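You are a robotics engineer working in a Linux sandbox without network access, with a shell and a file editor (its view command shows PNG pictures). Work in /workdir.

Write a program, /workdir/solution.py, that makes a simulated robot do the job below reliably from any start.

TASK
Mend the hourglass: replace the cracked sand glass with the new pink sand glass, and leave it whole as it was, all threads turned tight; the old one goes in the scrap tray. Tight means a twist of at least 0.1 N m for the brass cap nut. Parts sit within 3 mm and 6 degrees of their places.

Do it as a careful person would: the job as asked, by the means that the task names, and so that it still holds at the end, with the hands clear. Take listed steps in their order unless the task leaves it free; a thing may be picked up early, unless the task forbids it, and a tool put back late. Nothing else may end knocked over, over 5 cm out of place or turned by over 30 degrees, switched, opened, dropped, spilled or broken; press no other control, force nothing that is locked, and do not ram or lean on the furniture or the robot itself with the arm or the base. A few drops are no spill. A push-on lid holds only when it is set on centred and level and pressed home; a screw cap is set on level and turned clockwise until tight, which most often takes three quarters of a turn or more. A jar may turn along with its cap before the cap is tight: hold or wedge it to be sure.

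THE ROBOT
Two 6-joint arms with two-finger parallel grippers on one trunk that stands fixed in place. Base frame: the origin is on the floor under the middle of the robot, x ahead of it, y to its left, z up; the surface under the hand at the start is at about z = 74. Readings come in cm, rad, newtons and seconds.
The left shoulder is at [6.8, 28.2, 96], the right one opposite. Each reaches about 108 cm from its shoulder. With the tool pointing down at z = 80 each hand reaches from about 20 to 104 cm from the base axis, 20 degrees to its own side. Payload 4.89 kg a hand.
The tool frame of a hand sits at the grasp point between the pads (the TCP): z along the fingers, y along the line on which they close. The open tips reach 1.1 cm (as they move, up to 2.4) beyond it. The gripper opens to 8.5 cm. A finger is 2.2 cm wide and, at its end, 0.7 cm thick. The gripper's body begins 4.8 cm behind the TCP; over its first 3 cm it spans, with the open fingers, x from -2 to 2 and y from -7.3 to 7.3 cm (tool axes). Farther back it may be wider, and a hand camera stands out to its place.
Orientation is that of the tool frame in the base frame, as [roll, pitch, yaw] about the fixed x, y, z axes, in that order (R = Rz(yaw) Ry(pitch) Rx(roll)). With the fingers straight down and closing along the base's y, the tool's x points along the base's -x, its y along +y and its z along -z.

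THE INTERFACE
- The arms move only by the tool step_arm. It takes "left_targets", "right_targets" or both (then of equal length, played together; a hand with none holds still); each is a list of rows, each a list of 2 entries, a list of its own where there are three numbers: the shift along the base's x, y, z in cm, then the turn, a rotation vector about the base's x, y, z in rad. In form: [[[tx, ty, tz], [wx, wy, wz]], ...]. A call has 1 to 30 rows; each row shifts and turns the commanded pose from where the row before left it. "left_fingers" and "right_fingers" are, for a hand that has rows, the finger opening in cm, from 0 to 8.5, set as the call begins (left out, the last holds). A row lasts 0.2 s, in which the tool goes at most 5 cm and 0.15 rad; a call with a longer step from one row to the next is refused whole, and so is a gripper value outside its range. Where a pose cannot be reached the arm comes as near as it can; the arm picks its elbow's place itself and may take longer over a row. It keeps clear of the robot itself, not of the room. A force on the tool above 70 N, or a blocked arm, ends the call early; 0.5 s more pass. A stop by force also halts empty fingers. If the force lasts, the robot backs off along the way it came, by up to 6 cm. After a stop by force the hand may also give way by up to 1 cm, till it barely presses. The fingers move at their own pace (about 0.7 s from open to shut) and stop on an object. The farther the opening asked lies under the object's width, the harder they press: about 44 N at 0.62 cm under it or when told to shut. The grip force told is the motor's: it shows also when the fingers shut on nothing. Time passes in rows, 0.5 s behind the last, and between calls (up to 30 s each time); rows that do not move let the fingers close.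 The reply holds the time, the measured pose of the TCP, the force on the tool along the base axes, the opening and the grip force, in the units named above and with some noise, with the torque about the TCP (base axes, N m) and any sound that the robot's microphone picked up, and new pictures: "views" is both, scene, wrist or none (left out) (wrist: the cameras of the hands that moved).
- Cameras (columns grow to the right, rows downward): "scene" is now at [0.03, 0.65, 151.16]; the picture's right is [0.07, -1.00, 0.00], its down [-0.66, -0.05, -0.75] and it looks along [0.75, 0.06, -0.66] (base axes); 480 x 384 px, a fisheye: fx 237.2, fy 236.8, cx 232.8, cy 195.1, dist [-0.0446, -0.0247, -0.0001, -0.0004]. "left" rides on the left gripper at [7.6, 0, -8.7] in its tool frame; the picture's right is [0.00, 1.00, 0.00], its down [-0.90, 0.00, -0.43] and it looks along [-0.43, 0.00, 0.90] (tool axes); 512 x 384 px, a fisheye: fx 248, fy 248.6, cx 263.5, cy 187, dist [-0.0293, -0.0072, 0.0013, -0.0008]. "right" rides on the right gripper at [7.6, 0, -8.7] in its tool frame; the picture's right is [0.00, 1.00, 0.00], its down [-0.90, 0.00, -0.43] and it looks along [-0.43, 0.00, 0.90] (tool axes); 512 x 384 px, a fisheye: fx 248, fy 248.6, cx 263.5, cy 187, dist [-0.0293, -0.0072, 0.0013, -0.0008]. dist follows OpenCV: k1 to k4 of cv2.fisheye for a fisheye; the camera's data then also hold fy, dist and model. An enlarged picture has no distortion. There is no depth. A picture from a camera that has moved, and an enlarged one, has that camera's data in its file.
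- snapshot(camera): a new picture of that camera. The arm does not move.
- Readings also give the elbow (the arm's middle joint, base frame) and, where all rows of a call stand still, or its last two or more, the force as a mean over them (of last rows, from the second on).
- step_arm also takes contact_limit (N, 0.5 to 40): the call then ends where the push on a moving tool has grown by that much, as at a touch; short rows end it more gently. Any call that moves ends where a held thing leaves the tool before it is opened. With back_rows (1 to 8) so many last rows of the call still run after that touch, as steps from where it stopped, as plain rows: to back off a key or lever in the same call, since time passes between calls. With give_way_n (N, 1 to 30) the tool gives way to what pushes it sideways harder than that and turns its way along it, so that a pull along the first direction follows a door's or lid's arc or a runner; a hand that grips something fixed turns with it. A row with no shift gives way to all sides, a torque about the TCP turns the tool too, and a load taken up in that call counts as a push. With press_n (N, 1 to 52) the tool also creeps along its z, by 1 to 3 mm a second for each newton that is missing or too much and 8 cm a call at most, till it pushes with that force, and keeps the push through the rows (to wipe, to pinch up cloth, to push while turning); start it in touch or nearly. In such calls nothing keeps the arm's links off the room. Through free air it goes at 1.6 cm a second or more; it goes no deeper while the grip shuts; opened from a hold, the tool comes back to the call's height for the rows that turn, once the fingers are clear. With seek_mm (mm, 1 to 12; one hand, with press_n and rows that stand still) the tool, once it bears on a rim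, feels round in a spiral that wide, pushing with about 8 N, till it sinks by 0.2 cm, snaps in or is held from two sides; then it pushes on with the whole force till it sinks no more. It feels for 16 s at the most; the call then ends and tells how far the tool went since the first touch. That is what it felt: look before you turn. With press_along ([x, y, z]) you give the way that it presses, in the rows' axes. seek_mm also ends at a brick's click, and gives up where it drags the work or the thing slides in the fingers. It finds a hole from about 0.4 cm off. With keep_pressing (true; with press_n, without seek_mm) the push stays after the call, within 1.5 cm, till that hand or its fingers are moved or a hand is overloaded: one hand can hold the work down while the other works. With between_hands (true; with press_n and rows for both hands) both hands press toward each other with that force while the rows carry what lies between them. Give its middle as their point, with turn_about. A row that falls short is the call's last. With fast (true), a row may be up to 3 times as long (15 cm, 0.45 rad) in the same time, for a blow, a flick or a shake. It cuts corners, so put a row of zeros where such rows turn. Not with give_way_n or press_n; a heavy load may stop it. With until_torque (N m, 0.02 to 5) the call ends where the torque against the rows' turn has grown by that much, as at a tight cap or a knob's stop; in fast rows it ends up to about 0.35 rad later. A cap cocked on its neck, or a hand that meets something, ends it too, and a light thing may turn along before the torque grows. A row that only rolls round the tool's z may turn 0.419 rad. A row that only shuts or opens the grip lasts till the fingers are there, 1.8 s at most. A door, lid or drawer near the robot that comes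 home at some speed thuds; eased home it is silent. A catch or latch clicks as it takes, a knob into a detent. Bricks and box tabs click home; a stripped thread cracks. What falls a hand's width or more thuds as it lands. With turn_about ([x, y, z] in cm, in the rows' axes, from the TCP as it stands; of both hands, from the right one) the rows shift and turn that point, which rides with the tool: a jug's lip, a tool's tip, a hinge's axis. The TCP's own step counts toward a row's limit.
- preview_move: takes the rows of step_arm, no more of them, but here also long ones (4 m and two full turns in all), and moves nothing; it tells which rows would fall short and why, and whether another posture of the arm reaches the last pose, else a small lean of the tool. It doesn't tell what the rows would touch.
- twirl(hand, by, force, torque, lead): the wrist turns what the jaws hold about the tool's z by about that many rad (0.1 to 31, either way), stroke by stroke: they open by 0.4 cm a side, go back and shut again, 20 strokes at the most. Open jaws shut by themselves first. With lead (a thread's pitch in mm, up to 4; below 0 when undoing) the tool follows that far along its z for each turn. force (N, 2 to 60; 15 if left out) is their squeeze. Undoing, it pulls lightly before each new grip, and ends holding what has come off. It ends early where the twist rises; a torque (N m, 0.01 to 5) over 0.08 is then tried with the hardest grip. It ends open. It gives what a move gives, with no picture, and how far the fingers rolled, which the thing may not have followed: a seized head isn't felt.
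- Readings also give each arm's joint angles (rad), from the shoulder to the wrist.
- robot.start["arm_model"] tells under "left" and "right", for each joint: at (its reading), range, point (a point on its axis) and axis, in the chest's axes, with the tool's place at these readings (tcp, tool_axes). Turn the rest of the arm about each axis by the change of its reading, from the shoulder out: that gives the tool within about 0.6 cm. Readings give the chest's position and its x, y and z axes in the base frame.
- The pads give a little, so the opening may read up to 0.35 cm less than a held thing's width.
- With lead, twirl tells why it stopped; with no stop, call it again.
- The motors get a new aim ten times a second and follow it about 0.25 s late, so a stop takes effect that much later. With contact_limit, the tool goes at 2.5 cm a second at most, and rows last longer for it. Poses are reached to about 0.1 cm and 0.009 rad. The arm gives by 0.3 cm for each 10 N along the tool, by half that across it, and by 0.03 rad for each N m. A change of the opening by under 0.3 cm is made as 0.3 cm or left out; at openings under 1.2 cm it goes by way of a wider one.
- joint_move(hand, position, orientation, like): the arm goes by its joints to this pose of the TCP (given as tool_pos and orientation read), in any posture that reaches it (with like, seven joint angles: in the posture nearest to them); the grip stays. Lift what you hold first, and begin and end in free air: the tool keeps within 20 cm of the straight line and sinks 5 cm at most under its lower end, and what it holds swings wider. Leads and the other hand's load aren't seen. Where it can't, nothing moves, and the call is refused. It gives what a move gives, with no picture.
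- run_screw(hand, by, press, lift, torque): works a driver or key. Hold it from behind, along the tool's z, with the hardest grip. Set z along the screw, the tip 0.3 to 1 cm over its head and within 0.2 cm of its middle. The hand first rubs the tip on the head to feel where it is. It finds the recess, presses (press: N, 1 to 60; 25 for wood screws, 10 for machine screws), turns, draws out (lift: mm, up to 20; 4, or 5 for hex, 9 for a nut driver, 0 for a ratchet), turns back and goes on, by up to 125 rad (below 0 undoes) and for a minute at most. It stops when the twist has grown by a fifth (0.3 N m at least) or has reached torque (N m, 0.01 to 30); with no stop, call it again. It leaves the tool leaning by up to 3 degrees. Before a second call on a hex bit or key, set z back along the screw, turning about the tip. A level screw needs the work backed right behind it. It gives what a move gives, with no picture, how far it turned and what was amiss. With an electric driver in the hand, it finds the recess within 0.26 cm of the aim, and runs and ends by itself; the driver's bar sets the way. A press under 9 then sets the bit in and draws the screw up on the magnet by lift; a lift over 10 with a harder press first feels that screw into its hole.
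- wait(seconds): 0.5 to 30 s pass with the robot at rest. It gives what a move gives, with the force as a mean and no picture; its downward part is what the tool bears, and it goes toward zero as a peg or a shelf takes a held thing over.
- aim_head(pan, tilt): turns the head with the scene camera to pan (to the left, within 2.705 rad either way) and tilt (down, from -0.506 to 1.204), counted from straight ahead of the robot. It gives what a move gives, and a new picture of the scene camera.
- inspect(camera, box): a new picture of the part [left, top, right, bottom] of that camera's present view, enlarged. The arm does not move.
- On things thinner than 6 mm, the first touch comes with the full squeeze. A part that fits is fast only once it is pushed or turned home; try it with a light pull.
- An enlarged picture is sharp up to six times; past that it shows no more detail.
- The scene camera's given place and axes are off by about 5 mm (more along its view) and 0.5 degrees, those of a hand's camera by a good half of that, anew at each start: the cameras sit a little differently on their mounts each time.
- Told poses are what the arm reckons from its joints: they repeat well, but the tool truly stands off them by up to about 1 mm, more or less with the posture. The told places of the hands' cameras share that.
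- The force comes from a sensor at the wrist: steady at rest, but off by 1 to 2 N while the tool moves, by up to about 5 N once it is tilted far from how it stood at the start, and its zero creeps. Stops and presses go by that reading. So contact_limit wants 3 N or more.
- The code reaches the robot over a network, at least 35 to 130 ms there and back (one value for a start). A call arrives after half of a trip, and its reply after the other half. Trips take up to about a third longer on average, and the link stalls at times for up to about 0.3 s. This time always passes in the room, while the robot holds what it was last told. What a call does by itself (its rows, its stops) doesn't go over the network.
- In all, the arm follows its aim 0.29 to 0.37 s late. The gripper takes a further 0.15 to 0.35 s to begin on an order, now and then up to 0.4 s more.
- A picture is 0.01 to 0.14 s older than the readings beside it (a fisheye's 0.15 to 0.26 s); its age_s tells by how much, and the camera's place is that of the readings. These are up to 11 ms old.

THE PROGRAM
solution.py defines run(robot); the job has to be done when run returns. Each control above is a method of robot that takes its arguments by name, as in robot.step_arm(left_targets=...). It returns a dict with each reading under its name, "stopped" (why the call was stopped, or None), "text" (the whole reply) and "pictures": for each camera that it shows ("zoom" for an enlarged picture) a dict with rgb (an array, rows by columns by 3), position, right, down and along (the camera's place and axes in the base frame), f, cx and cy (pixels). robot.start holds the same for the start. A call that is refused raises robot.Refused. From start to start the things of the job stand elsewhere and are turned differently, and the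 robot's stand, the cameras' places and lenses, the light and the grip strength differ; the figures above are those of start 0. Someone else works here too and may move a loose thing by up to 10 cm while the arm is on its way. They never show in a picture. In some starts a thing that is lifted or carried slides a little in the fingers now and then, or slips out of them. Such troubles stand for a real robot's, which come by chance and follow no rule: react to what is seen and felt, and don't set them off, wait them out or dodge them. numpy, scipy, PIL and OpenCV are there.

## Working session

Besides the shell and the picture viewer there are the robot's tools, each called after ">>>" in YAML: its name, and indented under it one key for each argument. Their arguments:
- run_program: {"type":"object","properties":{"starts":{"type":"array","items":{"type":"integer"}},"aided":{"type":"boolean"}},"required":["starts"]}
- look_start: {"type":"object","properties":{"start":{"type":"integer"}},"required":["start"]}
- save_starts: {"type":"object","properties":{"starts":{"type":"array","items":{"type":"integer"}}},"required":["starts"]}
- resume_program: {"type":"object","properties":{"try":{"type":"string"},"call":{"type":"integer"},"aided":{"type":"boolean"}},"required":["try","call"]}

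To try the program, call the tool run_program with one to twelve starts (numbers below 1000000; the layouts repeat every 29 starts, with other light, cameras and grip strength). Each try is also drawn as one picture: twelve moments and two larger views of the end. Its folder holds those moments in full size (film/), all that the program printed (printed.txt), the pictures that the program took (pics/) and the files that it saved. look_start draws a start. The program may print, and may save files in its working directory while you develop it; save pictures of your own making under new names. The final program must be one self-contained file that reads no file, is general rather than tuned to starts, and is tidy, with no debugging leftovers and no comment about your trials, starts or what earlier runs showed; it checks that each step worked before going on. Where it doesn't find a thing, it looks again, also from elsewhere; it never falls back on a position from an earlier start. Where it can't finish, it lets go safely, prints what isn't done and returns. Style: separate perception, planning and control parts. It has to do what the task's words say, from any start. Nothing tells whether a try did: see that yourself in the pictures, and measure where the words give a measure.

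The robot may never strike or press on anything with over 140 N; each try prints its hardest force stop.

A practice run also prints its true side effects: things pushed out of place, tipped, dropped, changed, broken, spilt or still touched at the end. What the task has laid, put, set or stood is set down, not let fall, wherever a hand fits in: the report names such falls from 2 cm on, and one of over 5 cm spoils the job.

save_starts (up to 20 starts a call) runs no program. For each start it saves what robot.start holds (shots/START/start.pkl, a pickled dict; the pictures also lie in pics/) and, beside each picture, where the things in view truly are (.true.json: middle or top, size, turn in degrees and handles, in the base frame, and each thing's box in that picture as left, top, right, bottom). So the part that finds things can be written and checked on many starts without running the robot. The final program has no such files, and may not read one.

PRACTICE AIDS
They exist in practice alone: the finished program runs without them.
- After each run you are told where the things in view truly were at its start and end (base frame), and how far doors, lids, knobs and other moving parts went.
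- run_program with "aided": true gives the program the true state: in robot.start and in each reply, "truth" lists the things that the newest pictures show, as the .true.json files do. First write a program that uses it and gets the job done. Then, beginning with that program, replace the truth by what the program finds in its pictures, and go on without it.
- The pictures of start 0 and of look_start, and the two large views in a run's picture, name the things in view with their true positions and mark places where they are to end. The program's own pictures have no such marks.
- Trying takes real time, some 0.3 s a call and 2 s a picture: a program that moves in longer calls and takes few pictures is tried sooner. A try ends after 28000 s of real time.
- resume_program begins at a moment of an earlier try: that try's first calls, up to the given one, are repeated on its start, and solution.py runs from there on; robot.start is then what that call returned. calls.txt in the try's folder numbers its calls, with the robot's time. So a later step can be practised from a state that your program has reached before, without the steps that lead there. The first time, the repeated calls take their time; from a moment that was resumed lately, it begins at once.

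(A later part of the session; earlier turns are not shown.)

View /workdir/tmp/m.png

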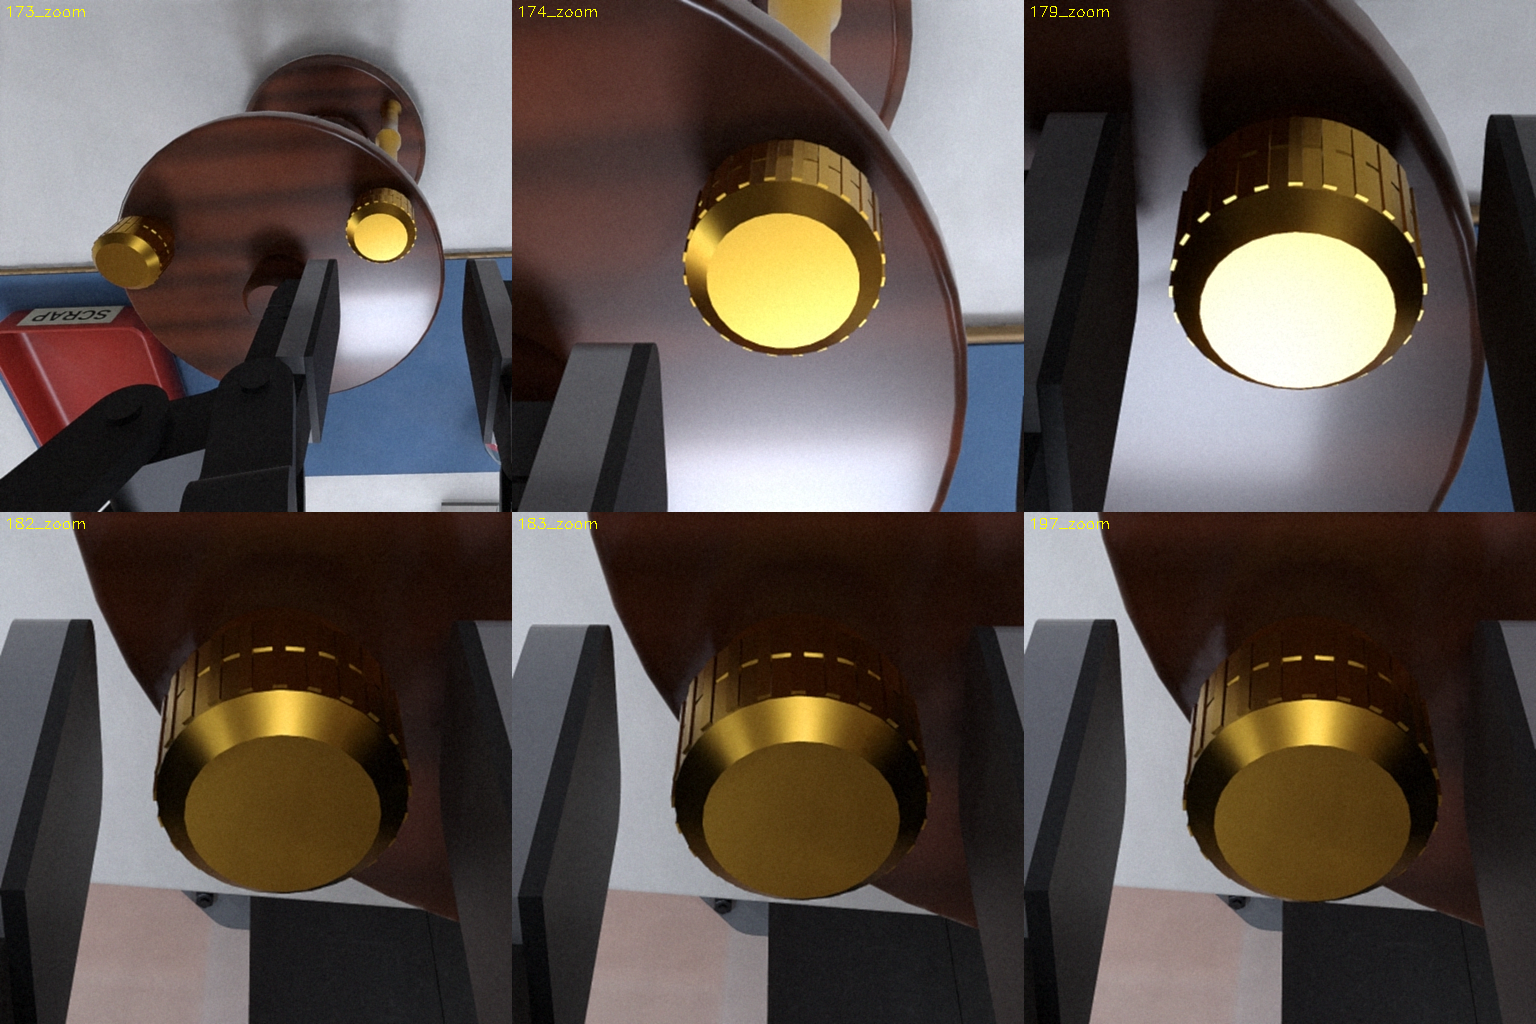

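```bash
cd /workdir && wc -l src/* && cat src/a_geometry.py src/b_shapes.py src/c_vision.py
```

```text
   99 src/a_geometry.py
  110 src/b_shapes.py
  164 src/c_vision.py
  376 src/d_finding.py
  165 src/e_planning.py
  177 src/f_control.py
  402 src/g_skills.py
  321 src/h_job.py
 1814 total
"""Mends the hourglass: swaps its cracked sand glass for the pink one.

Lengths are in cm, angles in rad, places in the robot's base frame.
"""
from dataclasses import dataclass, field, replace
from functools import lru_cache
from itertools import product

import cv2
import numpy as np
from scipy.spatial.transform import Rotation

UP = np.array([0.0, 0.0, 1.0])
TURN = 2 * np.pi


class Trouble(Exception):
    """A step did not work."""


def turned(vector):
    return Rotation.from_rotvec(vector).as_matrix()


def turn_between(start, end):
    return Rotation.from_matrix(end @ start.T).as_rotvec()


def aligning(vector, goal):
    """The least turn that takes one unit vector to another."""
    axis = np.cross(vector, goal)
    return turned(axis * np.arctan2(np.linalg.norm(axis), vector @ goal) / max(np.linalg.norm(axis), 1e-9))


def angle_between(vector, other):
    return np.arctan2(np.linalg.norm(np.cross(vector, other)), np.dot(vector, other))


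def heading(angle):
    return np.array([np.cos(angle), np.sin(angle), 0.0])


def bearing(vector):
    return np.arctan2(vector[1], vector[0])


def wrapped(angle, period=TURN):
    return (angle + period / 2) % period - period / 2


def span(vector):
    """Length of the level part of a vector."""
    return np.hypot(vector[0], vector[1])


def at_height(point, z):
    return np.array([point[0], point[1], z])


def circle(centre, radius, count=12):
    return np.array([centre + radius * heading(k * TURN / count) for k in range(count)])


@dataclass
class Pose:
    """Place and axes (columns) of a body."""
    place: np.ndarray
    axes: np.ndarray = field(default_factory=lambda: np.eye(3))

    @staticmethod
    def upright(place, yaw=0.0):
        return Pose(np.array(place, float), turned(UP * yaw))

    @property
    def yaw(self):
        return bearing(self.axes[:, 0])

    @property
    def tilt(self):
        return angle_between(self.axes[:, 2], UP)

    def out(self, points):
        return np.asarray(points) @ self.axes.T + self.place

    def into(self, points):
        return (np.asarray(points) - self.place) @ self.axes

    def __matmul__(self, other):
        return Pose(self.out(other.place), self.axes @ other.axes)

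    def inverse(self):
        return Pose(-self.place @ self.axes, self.axes.T)

    def shifted(self, shift):
        return Pose(self.place + shift, self.axes)

    def nudged(self, change):
        """Shifted by change[:3] and turned about its own place by change[3:]."""
        return Pose(self.place + change[:3], turned(change[3:]) @ self.axes)


# ---------------------------------------------------------------------------
# Perception: shapes of the parts
# ---------------------------------------------------------------------------

POST_CIRCLE = 4.7
POSTS = [POST_CIRCLE * heading(k * TURN / 3) for k in range(3)]
GLASS_SEAT = 1.8        # heights over the foot of the frame
SHOULDER = 15.0
PLATE_TOP = 16.2
STUD_TOP = 17.0
KNOB_HEIGHT = 1.6       # over the top of the plate
NUT_HEIGHT = 2.0
GLASS_HEIGHT = 13.04
PITCH = 0.1
THREAD = 0.6            # a nut starts on its thread this high over its seat
BOARD_THICKNESS = 0.7
TRAY_SIZE = np.array([12.0, 18.0])
TRAY_FLOOR, TRAY_RIM = 0.4, 3.0


class Lathe:
    """A solid of revolution, given by its profile of (radius, height) from the bottom up."""

    def __init__(self, name, profile, at=(0, 0, 0), creases=(), opaque=True, spacing=0.12):
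        self.name, self.at = name, np.array(at, float)
        self.creases, self.opaque, self.spacing = creases, opaque, spacing
        self.profile = np.array([(0, profile[0][1]), *profile, (0, profile[-1][1])], float)
        step = np.diff(self.profile, axis=0)
        self.normals = np.c_[step[:, 1], -step[:, 0]] / np.linalg.norm(step, axis=1)[:, None]

    def moved(self, name, shift):
        return Lathe(name, self.profile[1:-1], self.at + shift, self.creases, self.opaque, self.spacing)

    def holds(self, points):
        local = points - self.at
        radii, heights = self.profile[1:-1].T
        radius = np.interp(local[..., 2], heights, radii, left=0, right=0)
        return np.hypot(local[..., 0], local[..., 1]) < radius - 0.03

    def edges(self, eye):
        """Points and tangents of the outline and the creases as seen from the eye."""
        eye = eye - self.at
        away, side = max(span(eye), 1e-6), bearing(eye)
        radial, vertical = self.normals.T
        lead = vertical * (eye[2] - self.profile[:-1, 1]) - radial * self.profile[:-1, 0]
        points, tangents = [np.zeros((0, 3))], [np.zeros((0, 3))]
        for k in range(1, len(self.profile) - 1):
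            radius, height = self.profile[k]
            angle = np.linspace(0, TURN, max(20, int(TURN * radius / self.spacing)), endpoint=False)
            below, above = (lead[j] + radial[j] * away * np.cos(angle - side) > 0 for j in (k - 1, k))
            convex = radial[k - 1] * vertical[k] > vertical[k - 1] * radial[k]
            angle = angle[(convex & (below != above)) | ((k - 1 in self.creases) & below & above)]
            points.append(np.c_[radius * np.cos(angle), radius * np.sin(angle), height + 0 * angle])
            tangents.append(np.c_[-np.sin(angle), np.cos(angle), 0 * angle])
        for k in np.flatnonzero(np.abs(lead) < np.abs(radial) * away):
            step = self.profile[k + 1] - self.profile[k]
            count = int(np.linalg.norm(step) / self.spacing)
            line = self.profile[k] + step * (np.arange(count)[:, None] + 0.5) / max(count, 1)
            for sign in (1, -1):
                plane = np.array([heading(side + sign * np.arccos(-lead[k] / (radial[k] * away))), UP])
                points.append(line @ plane)
                tangents.append(np.tile(step @ plane / np.linalg.norm(step), (count, 1)))
        return np.vstack(points) + self.at, np.vstack(tangents)


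def nut_shape():
    """A cap nut; its origin is the middle of its open end."""
    return [Lathe("nut", [(0.8, 0), (0.8, 0.35), (1.05, 0.63), (1.05, 1.72), (0.8, NUT_HEIGHT)],
                  creases=(4,), spacing=0.08)]


def plate_shape(loose=True):
    """The end plate; its origin is the middle of its top face."""
    shape = [Lathe("plate", [(5.74, -1.2), (5.98, -0.8), (5.98, -0.25), (5.83, 0)], spacing=0.2),
             Lathe("knob", [(0.8, 0), (1.04, 0.34), (1.04, 1.24), (0.83, KNOB_HEIGHT)], creases=(3,))]
    if loose:
        shape.append(Lathe("ring", [(2.6, -1.9), (2.6, -1.2)], creases=(0,), spacing=0.15))
        shape += [Lathe(f"hole{k}", [(0.39, -0.01), (0.39, 0)], post, creases=(1,), opaque=False, spacing=0.07)
                  for k, post in enumerate(POSTS)]
    return shape


def glass_shape(pink):
    """A sand glass; its origin is the middle of the end that holds the sand."""
    half = [(1.78, 0), (1.9, 0.12), (1.92, 0.72), (2.31, 1.52), (2.43, 2.5), (2.29, 3.72), (1.45, 5.08), (0.58, 6.0)]
    profile = half + [(0.35, GLASS_HEIGHT / 2)] + [(radius, GLASS_HEIGHT - z) for radius, z in half[::-1]]
    radius, level = (2.27, 2.93) if pink else (1.98, 1.16)
    return [Lathe("glass", profile, opaque=False, spacing=0.15),
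            Lathe("sand", [(radius, level - 0.01), (radius, level)], creases=(1,), opaque=False)]


def stud_shape(height):
    """The threaded end of a post, so far as it stands out over the origin."""
    return [Lathe("stud", [(0.285, 0), (0.285, height - 0.14), (0.2, height - 0.02)], creases=(2,), spacing=0.05)]


def frame_shape(plate=False, nuts=()):
    """The frame with the parts that are on it; its origin is the middle of its foot."""
    shape = [Lathe("base", [(5.7, 0), (5.98, 0.22), (5.98, 1.05), (5.5, GLASS_SEAT)], spacing=0.35)]
    bare = PLATE_TOP if plate else SHOULDER
    for k, post in enumerate(POSTS):
        shape.append(Lathe(f"post{k}", [(0.44, GLASS_SEAT), (0.44, 14.1)], post, spacing=0.5))
        shape.append(Lathe(f"shoulder{k}", [(0.44, 14.1), (0.635, 14.5), (0.635, SHOULDER)], post, spacing=0.1))
        shape.append(nut_shape()[0].moved(f"nut{k}", post + UP * PLATE_TOP) if k in nuts else
                     stud_shape(STUD_TOP - bare)[0].moved(f"stud{k}", post + UP * bare))
    if plate:
        shape += [lathe.moved(lathe.name, UP * PLATE_TOP) for lathe in plate_shape(loose=False)]
    return shape


# ---------------------------------------------------------------------------
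# Perception: pictures, and fitting shapes to their edges
# ---------------------------------------------------------------------------

SIGHT_STEPS = np.r_[np.arange(0.1, 2.5, 0.15), np.arange(2.5, 22, 0.5)]


def camera_pose(picture):
    return Pose(np.array(picture["position"], float),
                np.array([picture["right"], picture["down"], picture["along"]], float).T)


class View:
    """An enlarged (pinhole) picture. A view from a hand knows where its fingers are."""

    def __init__(self, picture, mount_error, doubt, tool=None, opening=0.0):
        self.rgb = np.asarray(picture["rgb"])[..., :3].astype(np.float32)
        self.told = camera_pose(picture)
        self.focal, self.centre = picture["f"], np.array([picture["cx"], picture["cy"]])
        self.size = np.array(self.rgb.shape[1::-1])
        self.mount_error, self.tool, self.opening = mount_error, tool, opening
        self.doubt = doubt      # how far off the camera's height may be
        self.blockers = []
        smooth = cv2.GaussianBlur(self.rgb, (0, 0), 0.9)
        self.slopes = [cv2.Sobel(smooth, -1, *order, scale=1 / 8) for order in ((1, 0), (0, 1))]
        self.grain = max(0.5, np.percentile(np.linalg.norm(self.slopes[0], axis=2), 40))

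    def camera(self, change=0.0):
        return self.told @ Pose(np.zeros(3)).nudged(self.mount_error + change)

    def project(self, points, change=0.0):
        local = self.camera(change).into(points)
        return self.centre + self.focal * local[..., :2] / np.maximum(local[..., 2:], 0.1)

    def on_level(self, pixels, z):
        """Where the rays through these pixels meet the level plane at height z."""
        camera = self.camera()
        flat = (np.asarray(pixels, float) - self.centre) / self.focal
        rays = np.concatenate([flat, np.ones_like(flat[..., :1])], axis=-1) @ camera.axes.T
        return camera.place + rays * (z - camera.place[2]) / np.minimum(rays[..., 2:], -1e-3)

    def scale(self, point):
        """Pixels to a cm at this point."""
        return self.focal / self.camera().into(point)[2]

    def shows(self, points, bodies=()):
        """Which points are in the picture and not behind the fingers or the (shape, pose) bodies."""
        pixels = self.project(points)
        free = np.all((pixels > 3) & (pixels < self.size - 4), axis=-1)
        rays = self.camera().place - points
        lengths = np.linalg.norm(rays, axis=1)[:, None]
        path = points[:, None] + (rays / lengths)[:, None] * np.minimum(SIGHT_STEPS, lengths)[..., None]
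        for shape, pose in [*bodies, *self.blockers]:
            local = pose.into(path)
            for lathe in shape:
                if lathe.opaque:
                    free &= ~lathe.holds(local).any(axis=1)
        if self.tool is not None:
            x, y, z = np.moveaxis(self.tool.into(path), -1, 0)
            x, y = np.abs(x), np.abs(y) - self.opening / 2
            tips = (x < 1.25) & (y > -0.12) & (y < 1.6) & (z < 2.5 - 0.1 * max(0, self.opening - 3))
            links = (x < 2.1) & (y > -0.12) & (y < 0.8 - z * 1.2) & (z < 0)
            palm = (x < 2.1) & (y < 4) & (z < -4.6)
            free &= ~(tips | links | palm).any(axis=1)
        return free

    @staticmethod
    def sample(image, pixels):
        grid = np.asarray(pixels, np.float32)
        flat = grid.reshape(len(grid), -1, 2)
        values = cv2.remap(image, flat, None, cv2.INTER_LINEAR, borderMode=cv2.BORDER_CONSTANT)
        return values.reshape(grid.shape[:-1] + image.shape[2:])

    def contrast(self, pixels, normals):
        """How clearly an edge runs through these pixels across these normals."""
        along_x, along_y = (self.sample(slope, pixels) for slope in self.slopes)
        across = np.linalg.norm(along_x * normals[..., :1] + along_y * normals[..., 1:], axis=-1)
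        lengthwise = np.linalg.norm(along_y * normals[..., :1] - along_x * normals[..., 1:], axis=-1)
        return np.maximum(across - lengthwise, 0)

    def belief(self, contrast):
        return contrast ** 2 / (contrast ** 2 + (2.0 + 3 * self.grain) ** 2)


class Trace:
    """The edges that a shape at a pose should show in a view."""

    def __init__(self, view, shape, pose):
        self.view = view
        found = [lathe.edges(pose.into(view.camera().place)) for lathe in shape]
        points, tangents = (np.vstack(column) for column in zip(*found))
        names = np.concatenate([[lathe.name] * len(edge[0]) for lathe, edge in zip(shape, found)])
        shown = view.shows(pose.out(points), [(shape, pose)])
        self.points, self.names = points[shown], names[shown]
        self.pixels = view.project(pose.out(self.points))
        ahead = view.project(pose.out(self.points + 0.01 * tangents[shown])) - self.pixels
        self.normals = ahead[:, ::-1] * [1, -1] / np.maximum(np.linalg.norm(ahead, axis=1), 1e-9)[:, None]

    def probe(self, reach):
        """Finds the picture's edges within this many pixels across each expected one."""
        steps = np.arange(-reach - 1, reach + 1.1, 0.5)
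        normals = self.normals[:, None]
        contrast = self.view.contrast(self.pixels[:, None] + normals * steps[:, None], normals)
        before, here, after = contrast[:, :-2], contrast[:, 1:-1], contrast[:, 2:]
        peak = (here > before) & (here >= after)
        self.offsets = steps[1:-1] + 0.25 * peak * (after - before) / np.maximum(2 * here - before - after, 1e-6)
        self.beliefs = peak * self.view.belief(here)
        self.strengths = peak * np.sqrt(here)

    def across(self, pose, change=0.0):
        return np.sum((self.view.project(pose.out(self.points), change) - self.pixels) * self.normals, axis=1)

    def match(self, across, slack):
        """Distance to the likeliest edge of each point, and the weight that it deserves."""
        gaps = self.offsets - across[:, None]
        nearness = 1 / (1 + (gaps / slack) ** 2) ** 2
        best = np.arange(len(gaps)), np.argmax(self.strengths * nearness, axis=1)
        return gaps[best], (self.beliefs * nearness)[best]


@dataclass
class Fit:
    pose: Pose
    support: dict       # for each piece of the shape: the share of its edges that was found
    score: float
    points: int         # how many points of its edges were in sight
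    mount_change: np.ndarray


def fit_shape(views, shape, pose, freedom, reach=0.3, mount_freedom=np.zeros(6)):
    """Refines a pose, and on request the camera's mount, until the shape lies on the views' edges.

    freedom tells how far each of the three shifts and three turns may plausibly go.
    """
    freedom = np.r_[freedom, mount_freedom]
    free = np.flatnonzero(freedom)
    state, traces, weights = np.zeros(12), [], []
    widest = max(3.0, reach * views[0].scale(pose.place))
    for slack in np.geomspace(widest * 0.7, 1.2, 4):
        current = pose.nudged(state[:6])
        traces = [trace for trace in (Trace(view, shape, current) for view in views) if len(trace.points)]
        if not traces:
            return Fit(pose, {}, 0.0, 0, np.zeros(6))

        def across(state):
            return [trace.across(pose.nudged(state[:6]), state[6:]) for trace in traces]

        for trace, offset in zip(traces, across(state)):
            trace.probe(int(2.5 * slack + np.abs(offset).max()))
        here = np.concatenate(across(state))
        slopes = np.array([np.concatenate(across(state + 1e-3 * freedom * np.eye(12)[k])) - here
                           for k in free]).T / 1e-3
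        for _ in range(8):
            gaps, weights = (np.concatenate(column) for column in zip(
                *(trace.match(offset, slack) for trace, offset in zip(traces, across(state)))))
            weighted = slopes.T * weights / (3 * slack) ** 2
            step = np.linalg.solve(weighted @ slopes + np.eye(len(free)),
                                   weighted @ gaps - state[free] / freedom[free])
            state[free] += step * freedom[free]
    names = np.concatenate([trace.names for trace in traces])
    support = {name: weights[names == name].mean() for name in set(names)}
    return Fit(pose.nudged(state[:6]), support, weights.mean(), len(weights), state[6:])
```

```bash
cd /workdir && cat src/d_finding.py
```

```text
# ---------------------------------------------------------------------------
# Perception: finding the parts
# ---------------------------------------------------------------------------

LOOSE = np.array([0.5, 0.5, 0.5, 0.1, 0.1, 0.15])
MOUNTED, RESTING, HELD, ASTRAY = "mounted", "resting", "held", "astray"
UPRIGHT, LYING, UPSIDE_DOWN = 0.0, np.pi / 2, np.pi       # postures: the tilt of a part's axis


def posed(posture, yaw=0.0):
    return turned(UP * yaw) @ turned([0, posture, 0])


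@dataclass(eq=False)
class Part:
    """A thing of the job: how it looks, where it belongs in the frame, and where it was last seen."""
    name: str
    shape: list
    state: str
    seat: np.ndarray = None
    postures: tuple = (UPRIGHT,)
    tint: tuple = None      # colour of a patch on it, the patch's height, its least and greatest area
    pose: Pose = field(default_factory=lambda: Pose(np.zeros(3)))

    @property
    def heights(self):
        ends = [lathe.at[2] + lathe.profile[k, 1] for lathe in self.shape for k in (0, -1)]
        return min(ends), max(ends)

    @property
    def radius(self):
        return max(span(lathe.at) + lathe.profile[:, 0].max() for lathe in self.shape)

    @property
    def round_pieces(self):
        return [lathe for lathe in self.shape if span(lathe.at) == 0]

    @property
    def is_round(self):
        return len(self.round_pieces) == len(self.shape)

    @property
    def posture(self):
        return min(self.postures, key=lambda posture: abs(posture - self.pose.tilt))

    @property
    def centre(self):
        """The point of its axis by which it is looked for and placed."""
        return UP * (self.tint[1] if self.tint else np.mean(self.heights))

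    @property
    def place(self):
        return self.pose.out(self.centre)

    def depth(self, axes):
        """How far it reaches under its origin when it is turned like this."""
        down = [span(axes[:, 2]), -axes[2, 2]]
        return max((lathe.profile @ down).max() + lathe.at[2] * down[1] for lathe in self.round_pieces)

    def resting(self, place, axes):
        """Its pose when it is turned like this and rests at a place."""
        return Pose(at_height(place - axes @ self.centre, place[2] + self.depth(axes)), axes)

    def rest_at(self, pose, levels=None):
        """Takes over a pose, brought into the nearest posture, on the nearest of some levels or on its own."""
        height, self.pose, axis = self.pose.place[2], pose, pose.axes[:, 2]
        axes = aligning(axis, posed(self.posture, bearing(axis))[:, 2]) @ pose.axes
        heights = [height] if levels is None else np.array(levels) + self.depth(axes)
        self.pose = Pose(at_height(pose.place, min(heights, key=lambda z: abs(z - pose.place[2]))), axes)

    def hull(self, pose):
        """Points round its two ends."""
        return pose.out(np.vstack([circle(UP * z, self.radius) for z in self.heights]))


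def tinted(view, tint):
    """Mask of the pixels of a colour, judged against the white of the table."""
    rgb = cv2.GaussianBlur(view.rgb, (0, 0), 1.0) + 1
    high, low = rgb.max(axis=2), rgb.min(axis=2)
    pale = (high - low < 0.2 * high) & (high > 100) & (high < 252)
    rgb /= np.median(rgb[pale], axis=0) if pale.mean() > 0.02 else 180
    red, green, blue = np.moveaxis(rgb, 2, 0)
    return {"table": (rgb.min(axis=2) > 0.88 * rgb.max(axis=2)) & (green > 0.5),
            "brass": (red > 1.05 * green) & (red < 1.65 * green) & (green > 1.45 * blue) & (red > 0.25),
            "pink": (red > 1.3 * green) & (blue > 1.06 * green) & (red > 1.15 * blue),
            "red": (red > 1.3 * green) & (blue < 1.15 * green) & (blue > 0.8 * green) & (red > 0.4)}[tint]


def ground_plan(view, tint, centre, radius, step):
    """Points of the level plane round a centre, and which of them show a colour."""
    ticks = np.arange(-radius, radius, step)
    points = centre + np.stack([*np.meshgrid(ticks, ticks), np.zeros((len(ticks),) * 2)], axis=-1)
    return points, (view.sample(tinted(view, tint).astype(np.float32), view.project(points)) > 0.5).astype(np.uint8)


def patches(view, tint, centre, radius, step=0.2):
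    """Pose, area and (short, long) sides of each patch of a colour on the level of centre, nearest first."""
    points, mask = ground_plan(view, tint, centre, radius, step)
    mask = cv2.morphologyEx(mask, cv2.MORPH_CLOSE, np.ones((3, 3), np.uint8))
    found = []
    for outline in cv2.findContours(mask, cv2.RETR_EXTERNAL, cv2.CHAIN_APPROX_SIMPLE)[0]:
        middle, sides, angle = cv2.minAreaRect(outline)
        pose = Pose.upright(points[0, 0] + step * np.r_[middle, 0], np.radians(angle + 90 * (sides[0] > sides[1])))
        found.append((pose, cv2.contourArea(cv2.convexHull(outline)) * step ** 2, np.sort(sides) * step))
    return sorted(found, key=lambda patch: span(patch[0].place - centre))


class EdgeMaps:
    """Edges of a view by their direction, spread out so that a coarse grid of poses cannot miss them."""

    def __init__(self, view, spread):
        self.view = view
        angles = np.arange(8) * np.pi / 8
        along_x, along_y = view.slopes
        across = np.array([np.linalg.norm(along_x * np.cos(a) + along_y * np.sin(a), axis=2) for a in angles])
        beliefs = view.belief(0.6 * np.maximum(across - np.roll(across, 4, axis=0), 0))
        beliefs *= across > 0.9 * across.max(axis=0)
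        disc = cv2.getStructuringElement(cv2.MORPH_ELLIPSE, (2 * spread + 1,) * 2)
        self.maps = np.array([cv2.GaussianBlur(cv2.dilate(layer.astype(np.float32), disc), (0, 0), spread / 2)
                              for layer in beliefs])

    def scores(self, shape, pose, shifts):
        trace = Trace(self.view, shape, pose)
        some = slice(None, None, len(trace.points) // 150 + 1)
        normals = trace.normals[some]
        layers = np.round(np.arctan2(normals[:, 1], normals[:, 0]) * 8 / np.pi).astype(int) % 8
        pixels = np.round(self.view.project(pose.out(trace.points[some]) + shifts[:, None])).astype(int)
        inside = np.all((pixels >= 0) & (pixels < self.view.size), axis=-1)
        pixels *= inside[..., None]
        return (self.maps[layers, pixels[..., 1], pixels[..., 0]] * inside).sum(axis=1) / (len(layers) + 15)


edge_maps = lru_cache(maxsize=4)(EdgeMaps)


def scan(view, part, place, radius, turns, count):
    """The likeliest few poses of a part that rests within a radius of a place, turned in one of these ways."""
    scale = view.scale(place + UP * part.heights[1])
    step = max(radius / 50, 2.5 / scale)
    maps = edge_maps(view, int(0.6 * step * scale) + 1)
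    ticks = np.arange(-int(radius / step), int(radius / step) + 1) * step
    shifts = np.array([(x, y, 0) for x in ticks for y in ticks if np.hypot(x, y) <= radius])
    tile = 0.25 * np.linalg.norm(place + UP * part.heights[1] - view.camera().place)
    tiles = np.round(shifts / tile) * tile
    scores = np.zeros((len(shifts), len(turns)))
    for middle in np.unique(tiles, axis=0):
        own = np.all(tiles == middle, axis=1)
        for k, axes in enumerate(turns):
            scores[own, k] = maps.scores(part.round_pieces, part.resting(place + middle, axes), shifts[own] - middle)
    poses = []
    for _ in range(count):
        best, k = np.unravel_index(np.argmax(scores), scores.shape)
        scores[np.linalg.norm(shifts - shifts[best], axis=1) < 4 * step] = 0
        spins = [0.0] if part.is_round else np.radians(np.arange(-60, 60, 3))
        spun = [part.resting(place + shifts[best], turns[k] @ turned(UP * spin)) for spin in spins]
        poses.append(max(spun, key=lambda pose: maps.scores(part.shape, pose, np.zeros((1, 3)))[0]))
    return poses, step


def confirmed(fit, part, score=0.33, share=0.2):
    """Whether a fit shows the part: its outline and, if it is upright, most of what is in sight at its three posts."""
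    at_posts = sorted(found for name, found in fit.support.items() if name[:-1] in ("nut", "stud", "hole")) or [0.0]
    return (fit.score > score and fit.points > 50
            and (part.is_round or fit.pose.tilt > 1.0 or at_posts[len(at_posts) // 2] > share))


def is_sure(fit, part):
    return fit is not None and confirmed(fit, part, 0.45, 0.33)


def best_of(fits, part):
    return max((fit for fit in fits if fit and confirmed(fit, part)), key=lambda fit: fit.score, default=None)


def resting(view):
    """How far the fit of a thing that rests on a known level may shift and turn."""
    return np.array([1.0, 1.0, view.doubt, 0.002, 0.002, 0.1])


def track(view, part):
    """The part's fit if it is still about where it was."""
    return best_of([fit_shape([view], part.shape, part.pose, resting(view), 0.35 + view.doubt)], part)


def spot(view, part, centre, radius, levels, taken=(), postures=(UPRIGHT,), freedom=None):
    """The best fit of the part on one of these levels within a radius of centre, but not at a place that is taken."""
    freedom = resting(view) if freedom is None else freedom
    fits = []
    for level in levels:
        areas = [(at_height(centre, level), radius, 3)]
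        if part.tint and radius > 2.5:
            tint, height, least, most = part.tint
            areas = [(at_height(patch.place, level), 1.5, 1)
                     for patch, area, _ in patches(view, tint, at_height(centre, level + height), radius + 2)
                     if least < area < most and view.shows(patch.place[None]).all()][:6]
        for (place, reach, count), posture in product(areas, postures):
            yaws = np.arange(32) * TURN / 32 if posture == LYING else [part.pose.yaw]
            poses, step = scan(view, part, place, reach, [posed(posture, yaw) for yaw in yaws], count)
            if posture == LYING:
                poses += [pose @ Pose(UP * sum(part.heights), posed(UPSIDE_DOWN)) for pose in poses]
            fits += [fit_shape([view], part.shape, pose, freedom, 1.5 * step + freedom[2]) for pose in poses]
    return best_of([fit for fit in fits if all(span(fit.pose.out(part.centre) - place) > 1.5 for place in taken)], part)


def spot_stray(view, scene, part, centre, misses):
    """The best fit of a part that may rest anywhere round a centre, in any posture."""
    taken, frame, fits = scene.places(part) + misses, scene.frame, []
    if part is not frame:
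        view.blockers.append(([Lathe("frame", [(frame.radius + 0.6, 0), (frame.radius, PLATE_TOP)])], frame.pose))
    if part in scene.nuts and scene.plate.state == MOUNTED:
        fits.append(spot(view, part, frame.place, frame.radius, [scene.plate_level], taken, part.postures))
    return best_of(fits + [spot(view, part, centre, 22.0, scene.levels(), taken, part.postures)], part)


def fit_loose(view, part, pivot):
    """The fit of a part that may have shifted or spun from its pose, or swung about the place and y axis of a pivot."""
    fit = best_of([fit_shape([view], part.shape, part.pose, LOOSE, reach) for reach in (0.25, 0.7)], part)
    if is_sure(fit, part):
        return fit
    local = pivot.inverse() @ part.pose
    starts = [pivot.nudged(np.r_[-UP * slide, pivot.axes[:, 1] * swing]) @ local
              for slide in (0.0, 0.6, 1.2) for swing in (0.0, -0.15, 0.15, -0.35, 0.35)]
    if not part.is_round:
        starts += [part.pose @ Pose.upright(np.zeros(3), spin) for spin in np.radians(np.arange(-60, 60, 8))]
    return best_of([fit_shape([view], part.shape, start, LOOSE, 0.5) for start in starts] + [fit], part)


def spot_hanging(view, plate, frame):
    """The fit of the plate if it hangs on a stud by the ring on its underside."""
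    hooks = [(frame.out(post + UP * STUD_TOP), posed(1.36, frame.yaw + bearing(post) + side))
             for post in POSTS for side in np.linspace(-1.5, 1.5, 21)]
    return best_of([fit_shape([view], plate.round_pieces, Pose(stud + axes @ [2.05, 0.0, 1.5], axes), LOOSE, 0.8)
                    for stud, axes in hooks], plate)


def nut_height(view, nut, seat):
    """How high a nut is over its seat, or None if it is not on its stud."""
    freedom = np.array([0.04, 0.04, 0.3, 0.01, 0.01, 0.0])
    fit = best_of([fit_shape([view], nut.shape, seat.shifted(UP * raised), freedom, 0.2)
                   for raised in np.linspace(0, THREAD, 3)], nut)
    return fit and fit.pose.place[2] - seat.place[2]


def stud_offset(view, seat):
    """How far from a nut's seat its bare stud really is, which the plate's loose fit hides. None if it is not seen."""
    freedom = np.array([0.3, 0.3, 0.02, 0.002, 0.002, 0.0])
    fit = max((fit_shape([view], stud_shape(STUD_TOP - PLATE_TOP), seat.shifted(shift), freedom, 0.25)
               for shift in (np.zeros(3), *circle(np.zeros(3), 0.18, 6))), key=lambda fit: fit.score)
    return at_height(fit.pose.place - seat.place, 0.0) if fit.score > 0.3 else None


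def spot_tray(view, centre, radius):
    """Pose of the red scrap tray, whose foot is on the level of centre."""
    found = patches(view, "red", centre + UP * (TRAY_RIM - 0.7), radius, 0.3)
    trays = [(np.abs(sides - TRAY_SIZE).max(), pose) for pose, _, sides in found]
    misfit, pose = min(trays, key=lambda tray: tray[0], default=(np.inf, None))
    return Pose(at_height(pose.place, centre[2]), pose.axes) if misfit < 4.0 else None


def bare_table(view, centre, radius):
    """Points on the level of the table, and how far inside (below zero: outside) its bare top each is."""
    step = 0.5
    points, mask = ground_plan(view, "table", centre, radius, step)
    mask = cv2.morphologyEx(cv2.medianBlur(mask, 3), cv2.MORPH_OPEN, np.ones((9, 9), np.uint8))
    mask[[0, -1]] = mask[:, [0, -1]] = 0
    inside, outside = (cv2.distanceTransform(side, cv2.DIST_L2, 5) for side in (mask, 1 - mask))
    return points.reshape(-1, 3), step * (inside - outside).ravel()


def calibrate(views, part, mount_freedom):
    """Corrects the mount error that these views of a standing part share. Returns whether they then agree."""
    mount_error, level = views[0].mount_error, part.pose.place[2]
    singles = [spot(view, part, part.pose.place, 7 * mount_freedom[0], [level]) for view in views]
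    pairs = [(view, fit) for view, fit in zip(views, singles) if fit]
    if len(pairs) < max(2, len(views) - 1):
        return False
    system = np.vstack([np.c_[np.eye(3)[:, :2], -view.camera().axes * mount_freedom[:3]] for view, _ in pairs]
                       + [np.c_[np.zeros((3, 2)), 0.03 * np.eye(3)]])
    seen = np.concatenate([fit.pose.place - UP * level for _, fit in pairs] + [np.zeros(3)])
    solution = np.linalg.lstsq(system, seen, rcond=None)[0]
    before, pose = mount_error.copy(), Pose.upright([*solution[:2], level], pairs[0][1].pose.yaw)
    mount_error[:3] += solution[2:] * mount_freedom[:3]
    for reach in (0.25, 0.1):
        fit = fit_shape(views, part.shape, pose, np.array([1.0, 1.0, 0.01, 0.002, 0.002, 0.1]), reach, mount_freedom)
        mount_error += fit.mount_change
        pose = fit.pose
    if fit.score < 0.8 * np.mean([single.score for _, single in pairs]):
        mount_error[:] = before
        return False
    part.rest_at(pose)
    return True


class Scene:
    """What is known of the things on the table."""

    def __init__(self, table_level):
        self.table_level = table_level
        self.table = self.tray = None
        any_way, not_on_its_head = (UPRIGHT, LYING, UPSIDE_DOWN), (UPRIGHT, LYING)
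        self.frame = Part("hourglass", [], RESTING)
        self.plate = Part("end plate", plate_shape(), MOUNTED, UP * PLATE_TOP, any_way)
        self.nuts = [Part("cap nut", nut_shape(), MOUNTED, post + UP * PLATE_TOP, any_way, ("brass", 1.2, 1.0, 12.0))
                     for post in POSTS]
        self.old_glass = Part("cracked glass", glass_shape(pink=False), MOUNTED, UP * GLASS_SEAT, not_on_its_head)
        self.new_glass = Part("pink glass", glass_shape(pink=True), RESTING, UP * GLASS_SEAT, not_on_its_head,
                              ("pink", 2.5, 5.0, 45.0))
        self.note(self.frame, RESTING)

    @property
    def board_level(self):
        return self.table_level + BOARD_THICKNESS

    @property
    def plate_level(self):
        return self.frame.pose.place[2] + PLATE_TOP

    def levels(self, place=None):
        """The levels on which a thing may rest, anywhere or under a point."""
        if place is None:
            return [self.table_level, self.board_level]
        if place[2] > self.plate_level and span(place - self.frame.place) < self.frame.radius:
            return [self.plate_level]
        if self.in_tray(place):
            return [self.board_level + TRAY_FLOOR]
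        return [self.table_level] * int(self.room(place) > -2.0) + [self.board_level] * int(self.room(place) < 2.0)

    def room(self, place):
        """How far inside the bare part of the table a place is."""
        points, bare = self.table
        return bare[np.argmin(np.linalg.norm(points - place, axis=1))]

    def set_table_level(self, level):
        shift, self.table_level = UP * (level - self.table_level), level
        self.tray = self.tray.shifted(shift)
        for part in self.loose():
            part.pose = part.pose.shifted(shift)

    def note(self, part, state):
        part.state = state
        self.frame.shape = frame_shape(self.plate.state == MOUNTED,
                                       [k for k, nut in enumerate(self.nuts) if nut.state == MOUNTED])

    def loose(self, but=None):
        """The parts that rest somewhere by themselves."""
        return [part for part in (self.frame, self.plate, *self.nuts, self.old_glass, self.new_glass)
                if part.state == RESTING and part is not but]

    def places(self, but):
        """Where the other parts are, so that they are not taken for this one."""
        return [part.place for part in self.loose(but)] + [
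            self.seat(nut).place for nut in self.nuts if nut.state == MOUNTED and but in self.nuts]

    def seat(self, part, frame=None):
        return (frame or self.frame.pose) @ Pose(part.seat)

    def in_tray(self, place):
        return np.all(np.abs(self.tray.into(place)[:2]) < TRAY_SIZE / 2 - 1.0)

    def obstacles(self, margin, but=None):
        """Middle, radius and top of upright cylinders that hold the loose parts and the tray's walls."""
        found = []
        for part in self.loose(but):
            hull = part.hull(part.pose)
            middle, top = hull.mean(axis=0), hull[:, 2].max()
            if part is self.frame and self.plate.state == MOUNTED:
                found += [(part.pose.out(lathe.at), 1.1, top) for lathe in part.shape
                          if lathe.at[2] + lathe.profile[-1, 1] > STUD_TOP]
                top = self.plate_level
            found.append((middle, max(span(point - middle) for point in hull), top))
        for way in circle(np.zeros(3), 1.0, 40):
            wall = self.tray.out(way / np.abs(way[:2] / (TRAY_SIZE / 2)).max())
            found.append((wall, 1.2, wall[2] + TRAY_RIM))
        return [(middle, radius + margin, top + 0.4 * margin) for middle, radius, top in found]
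```

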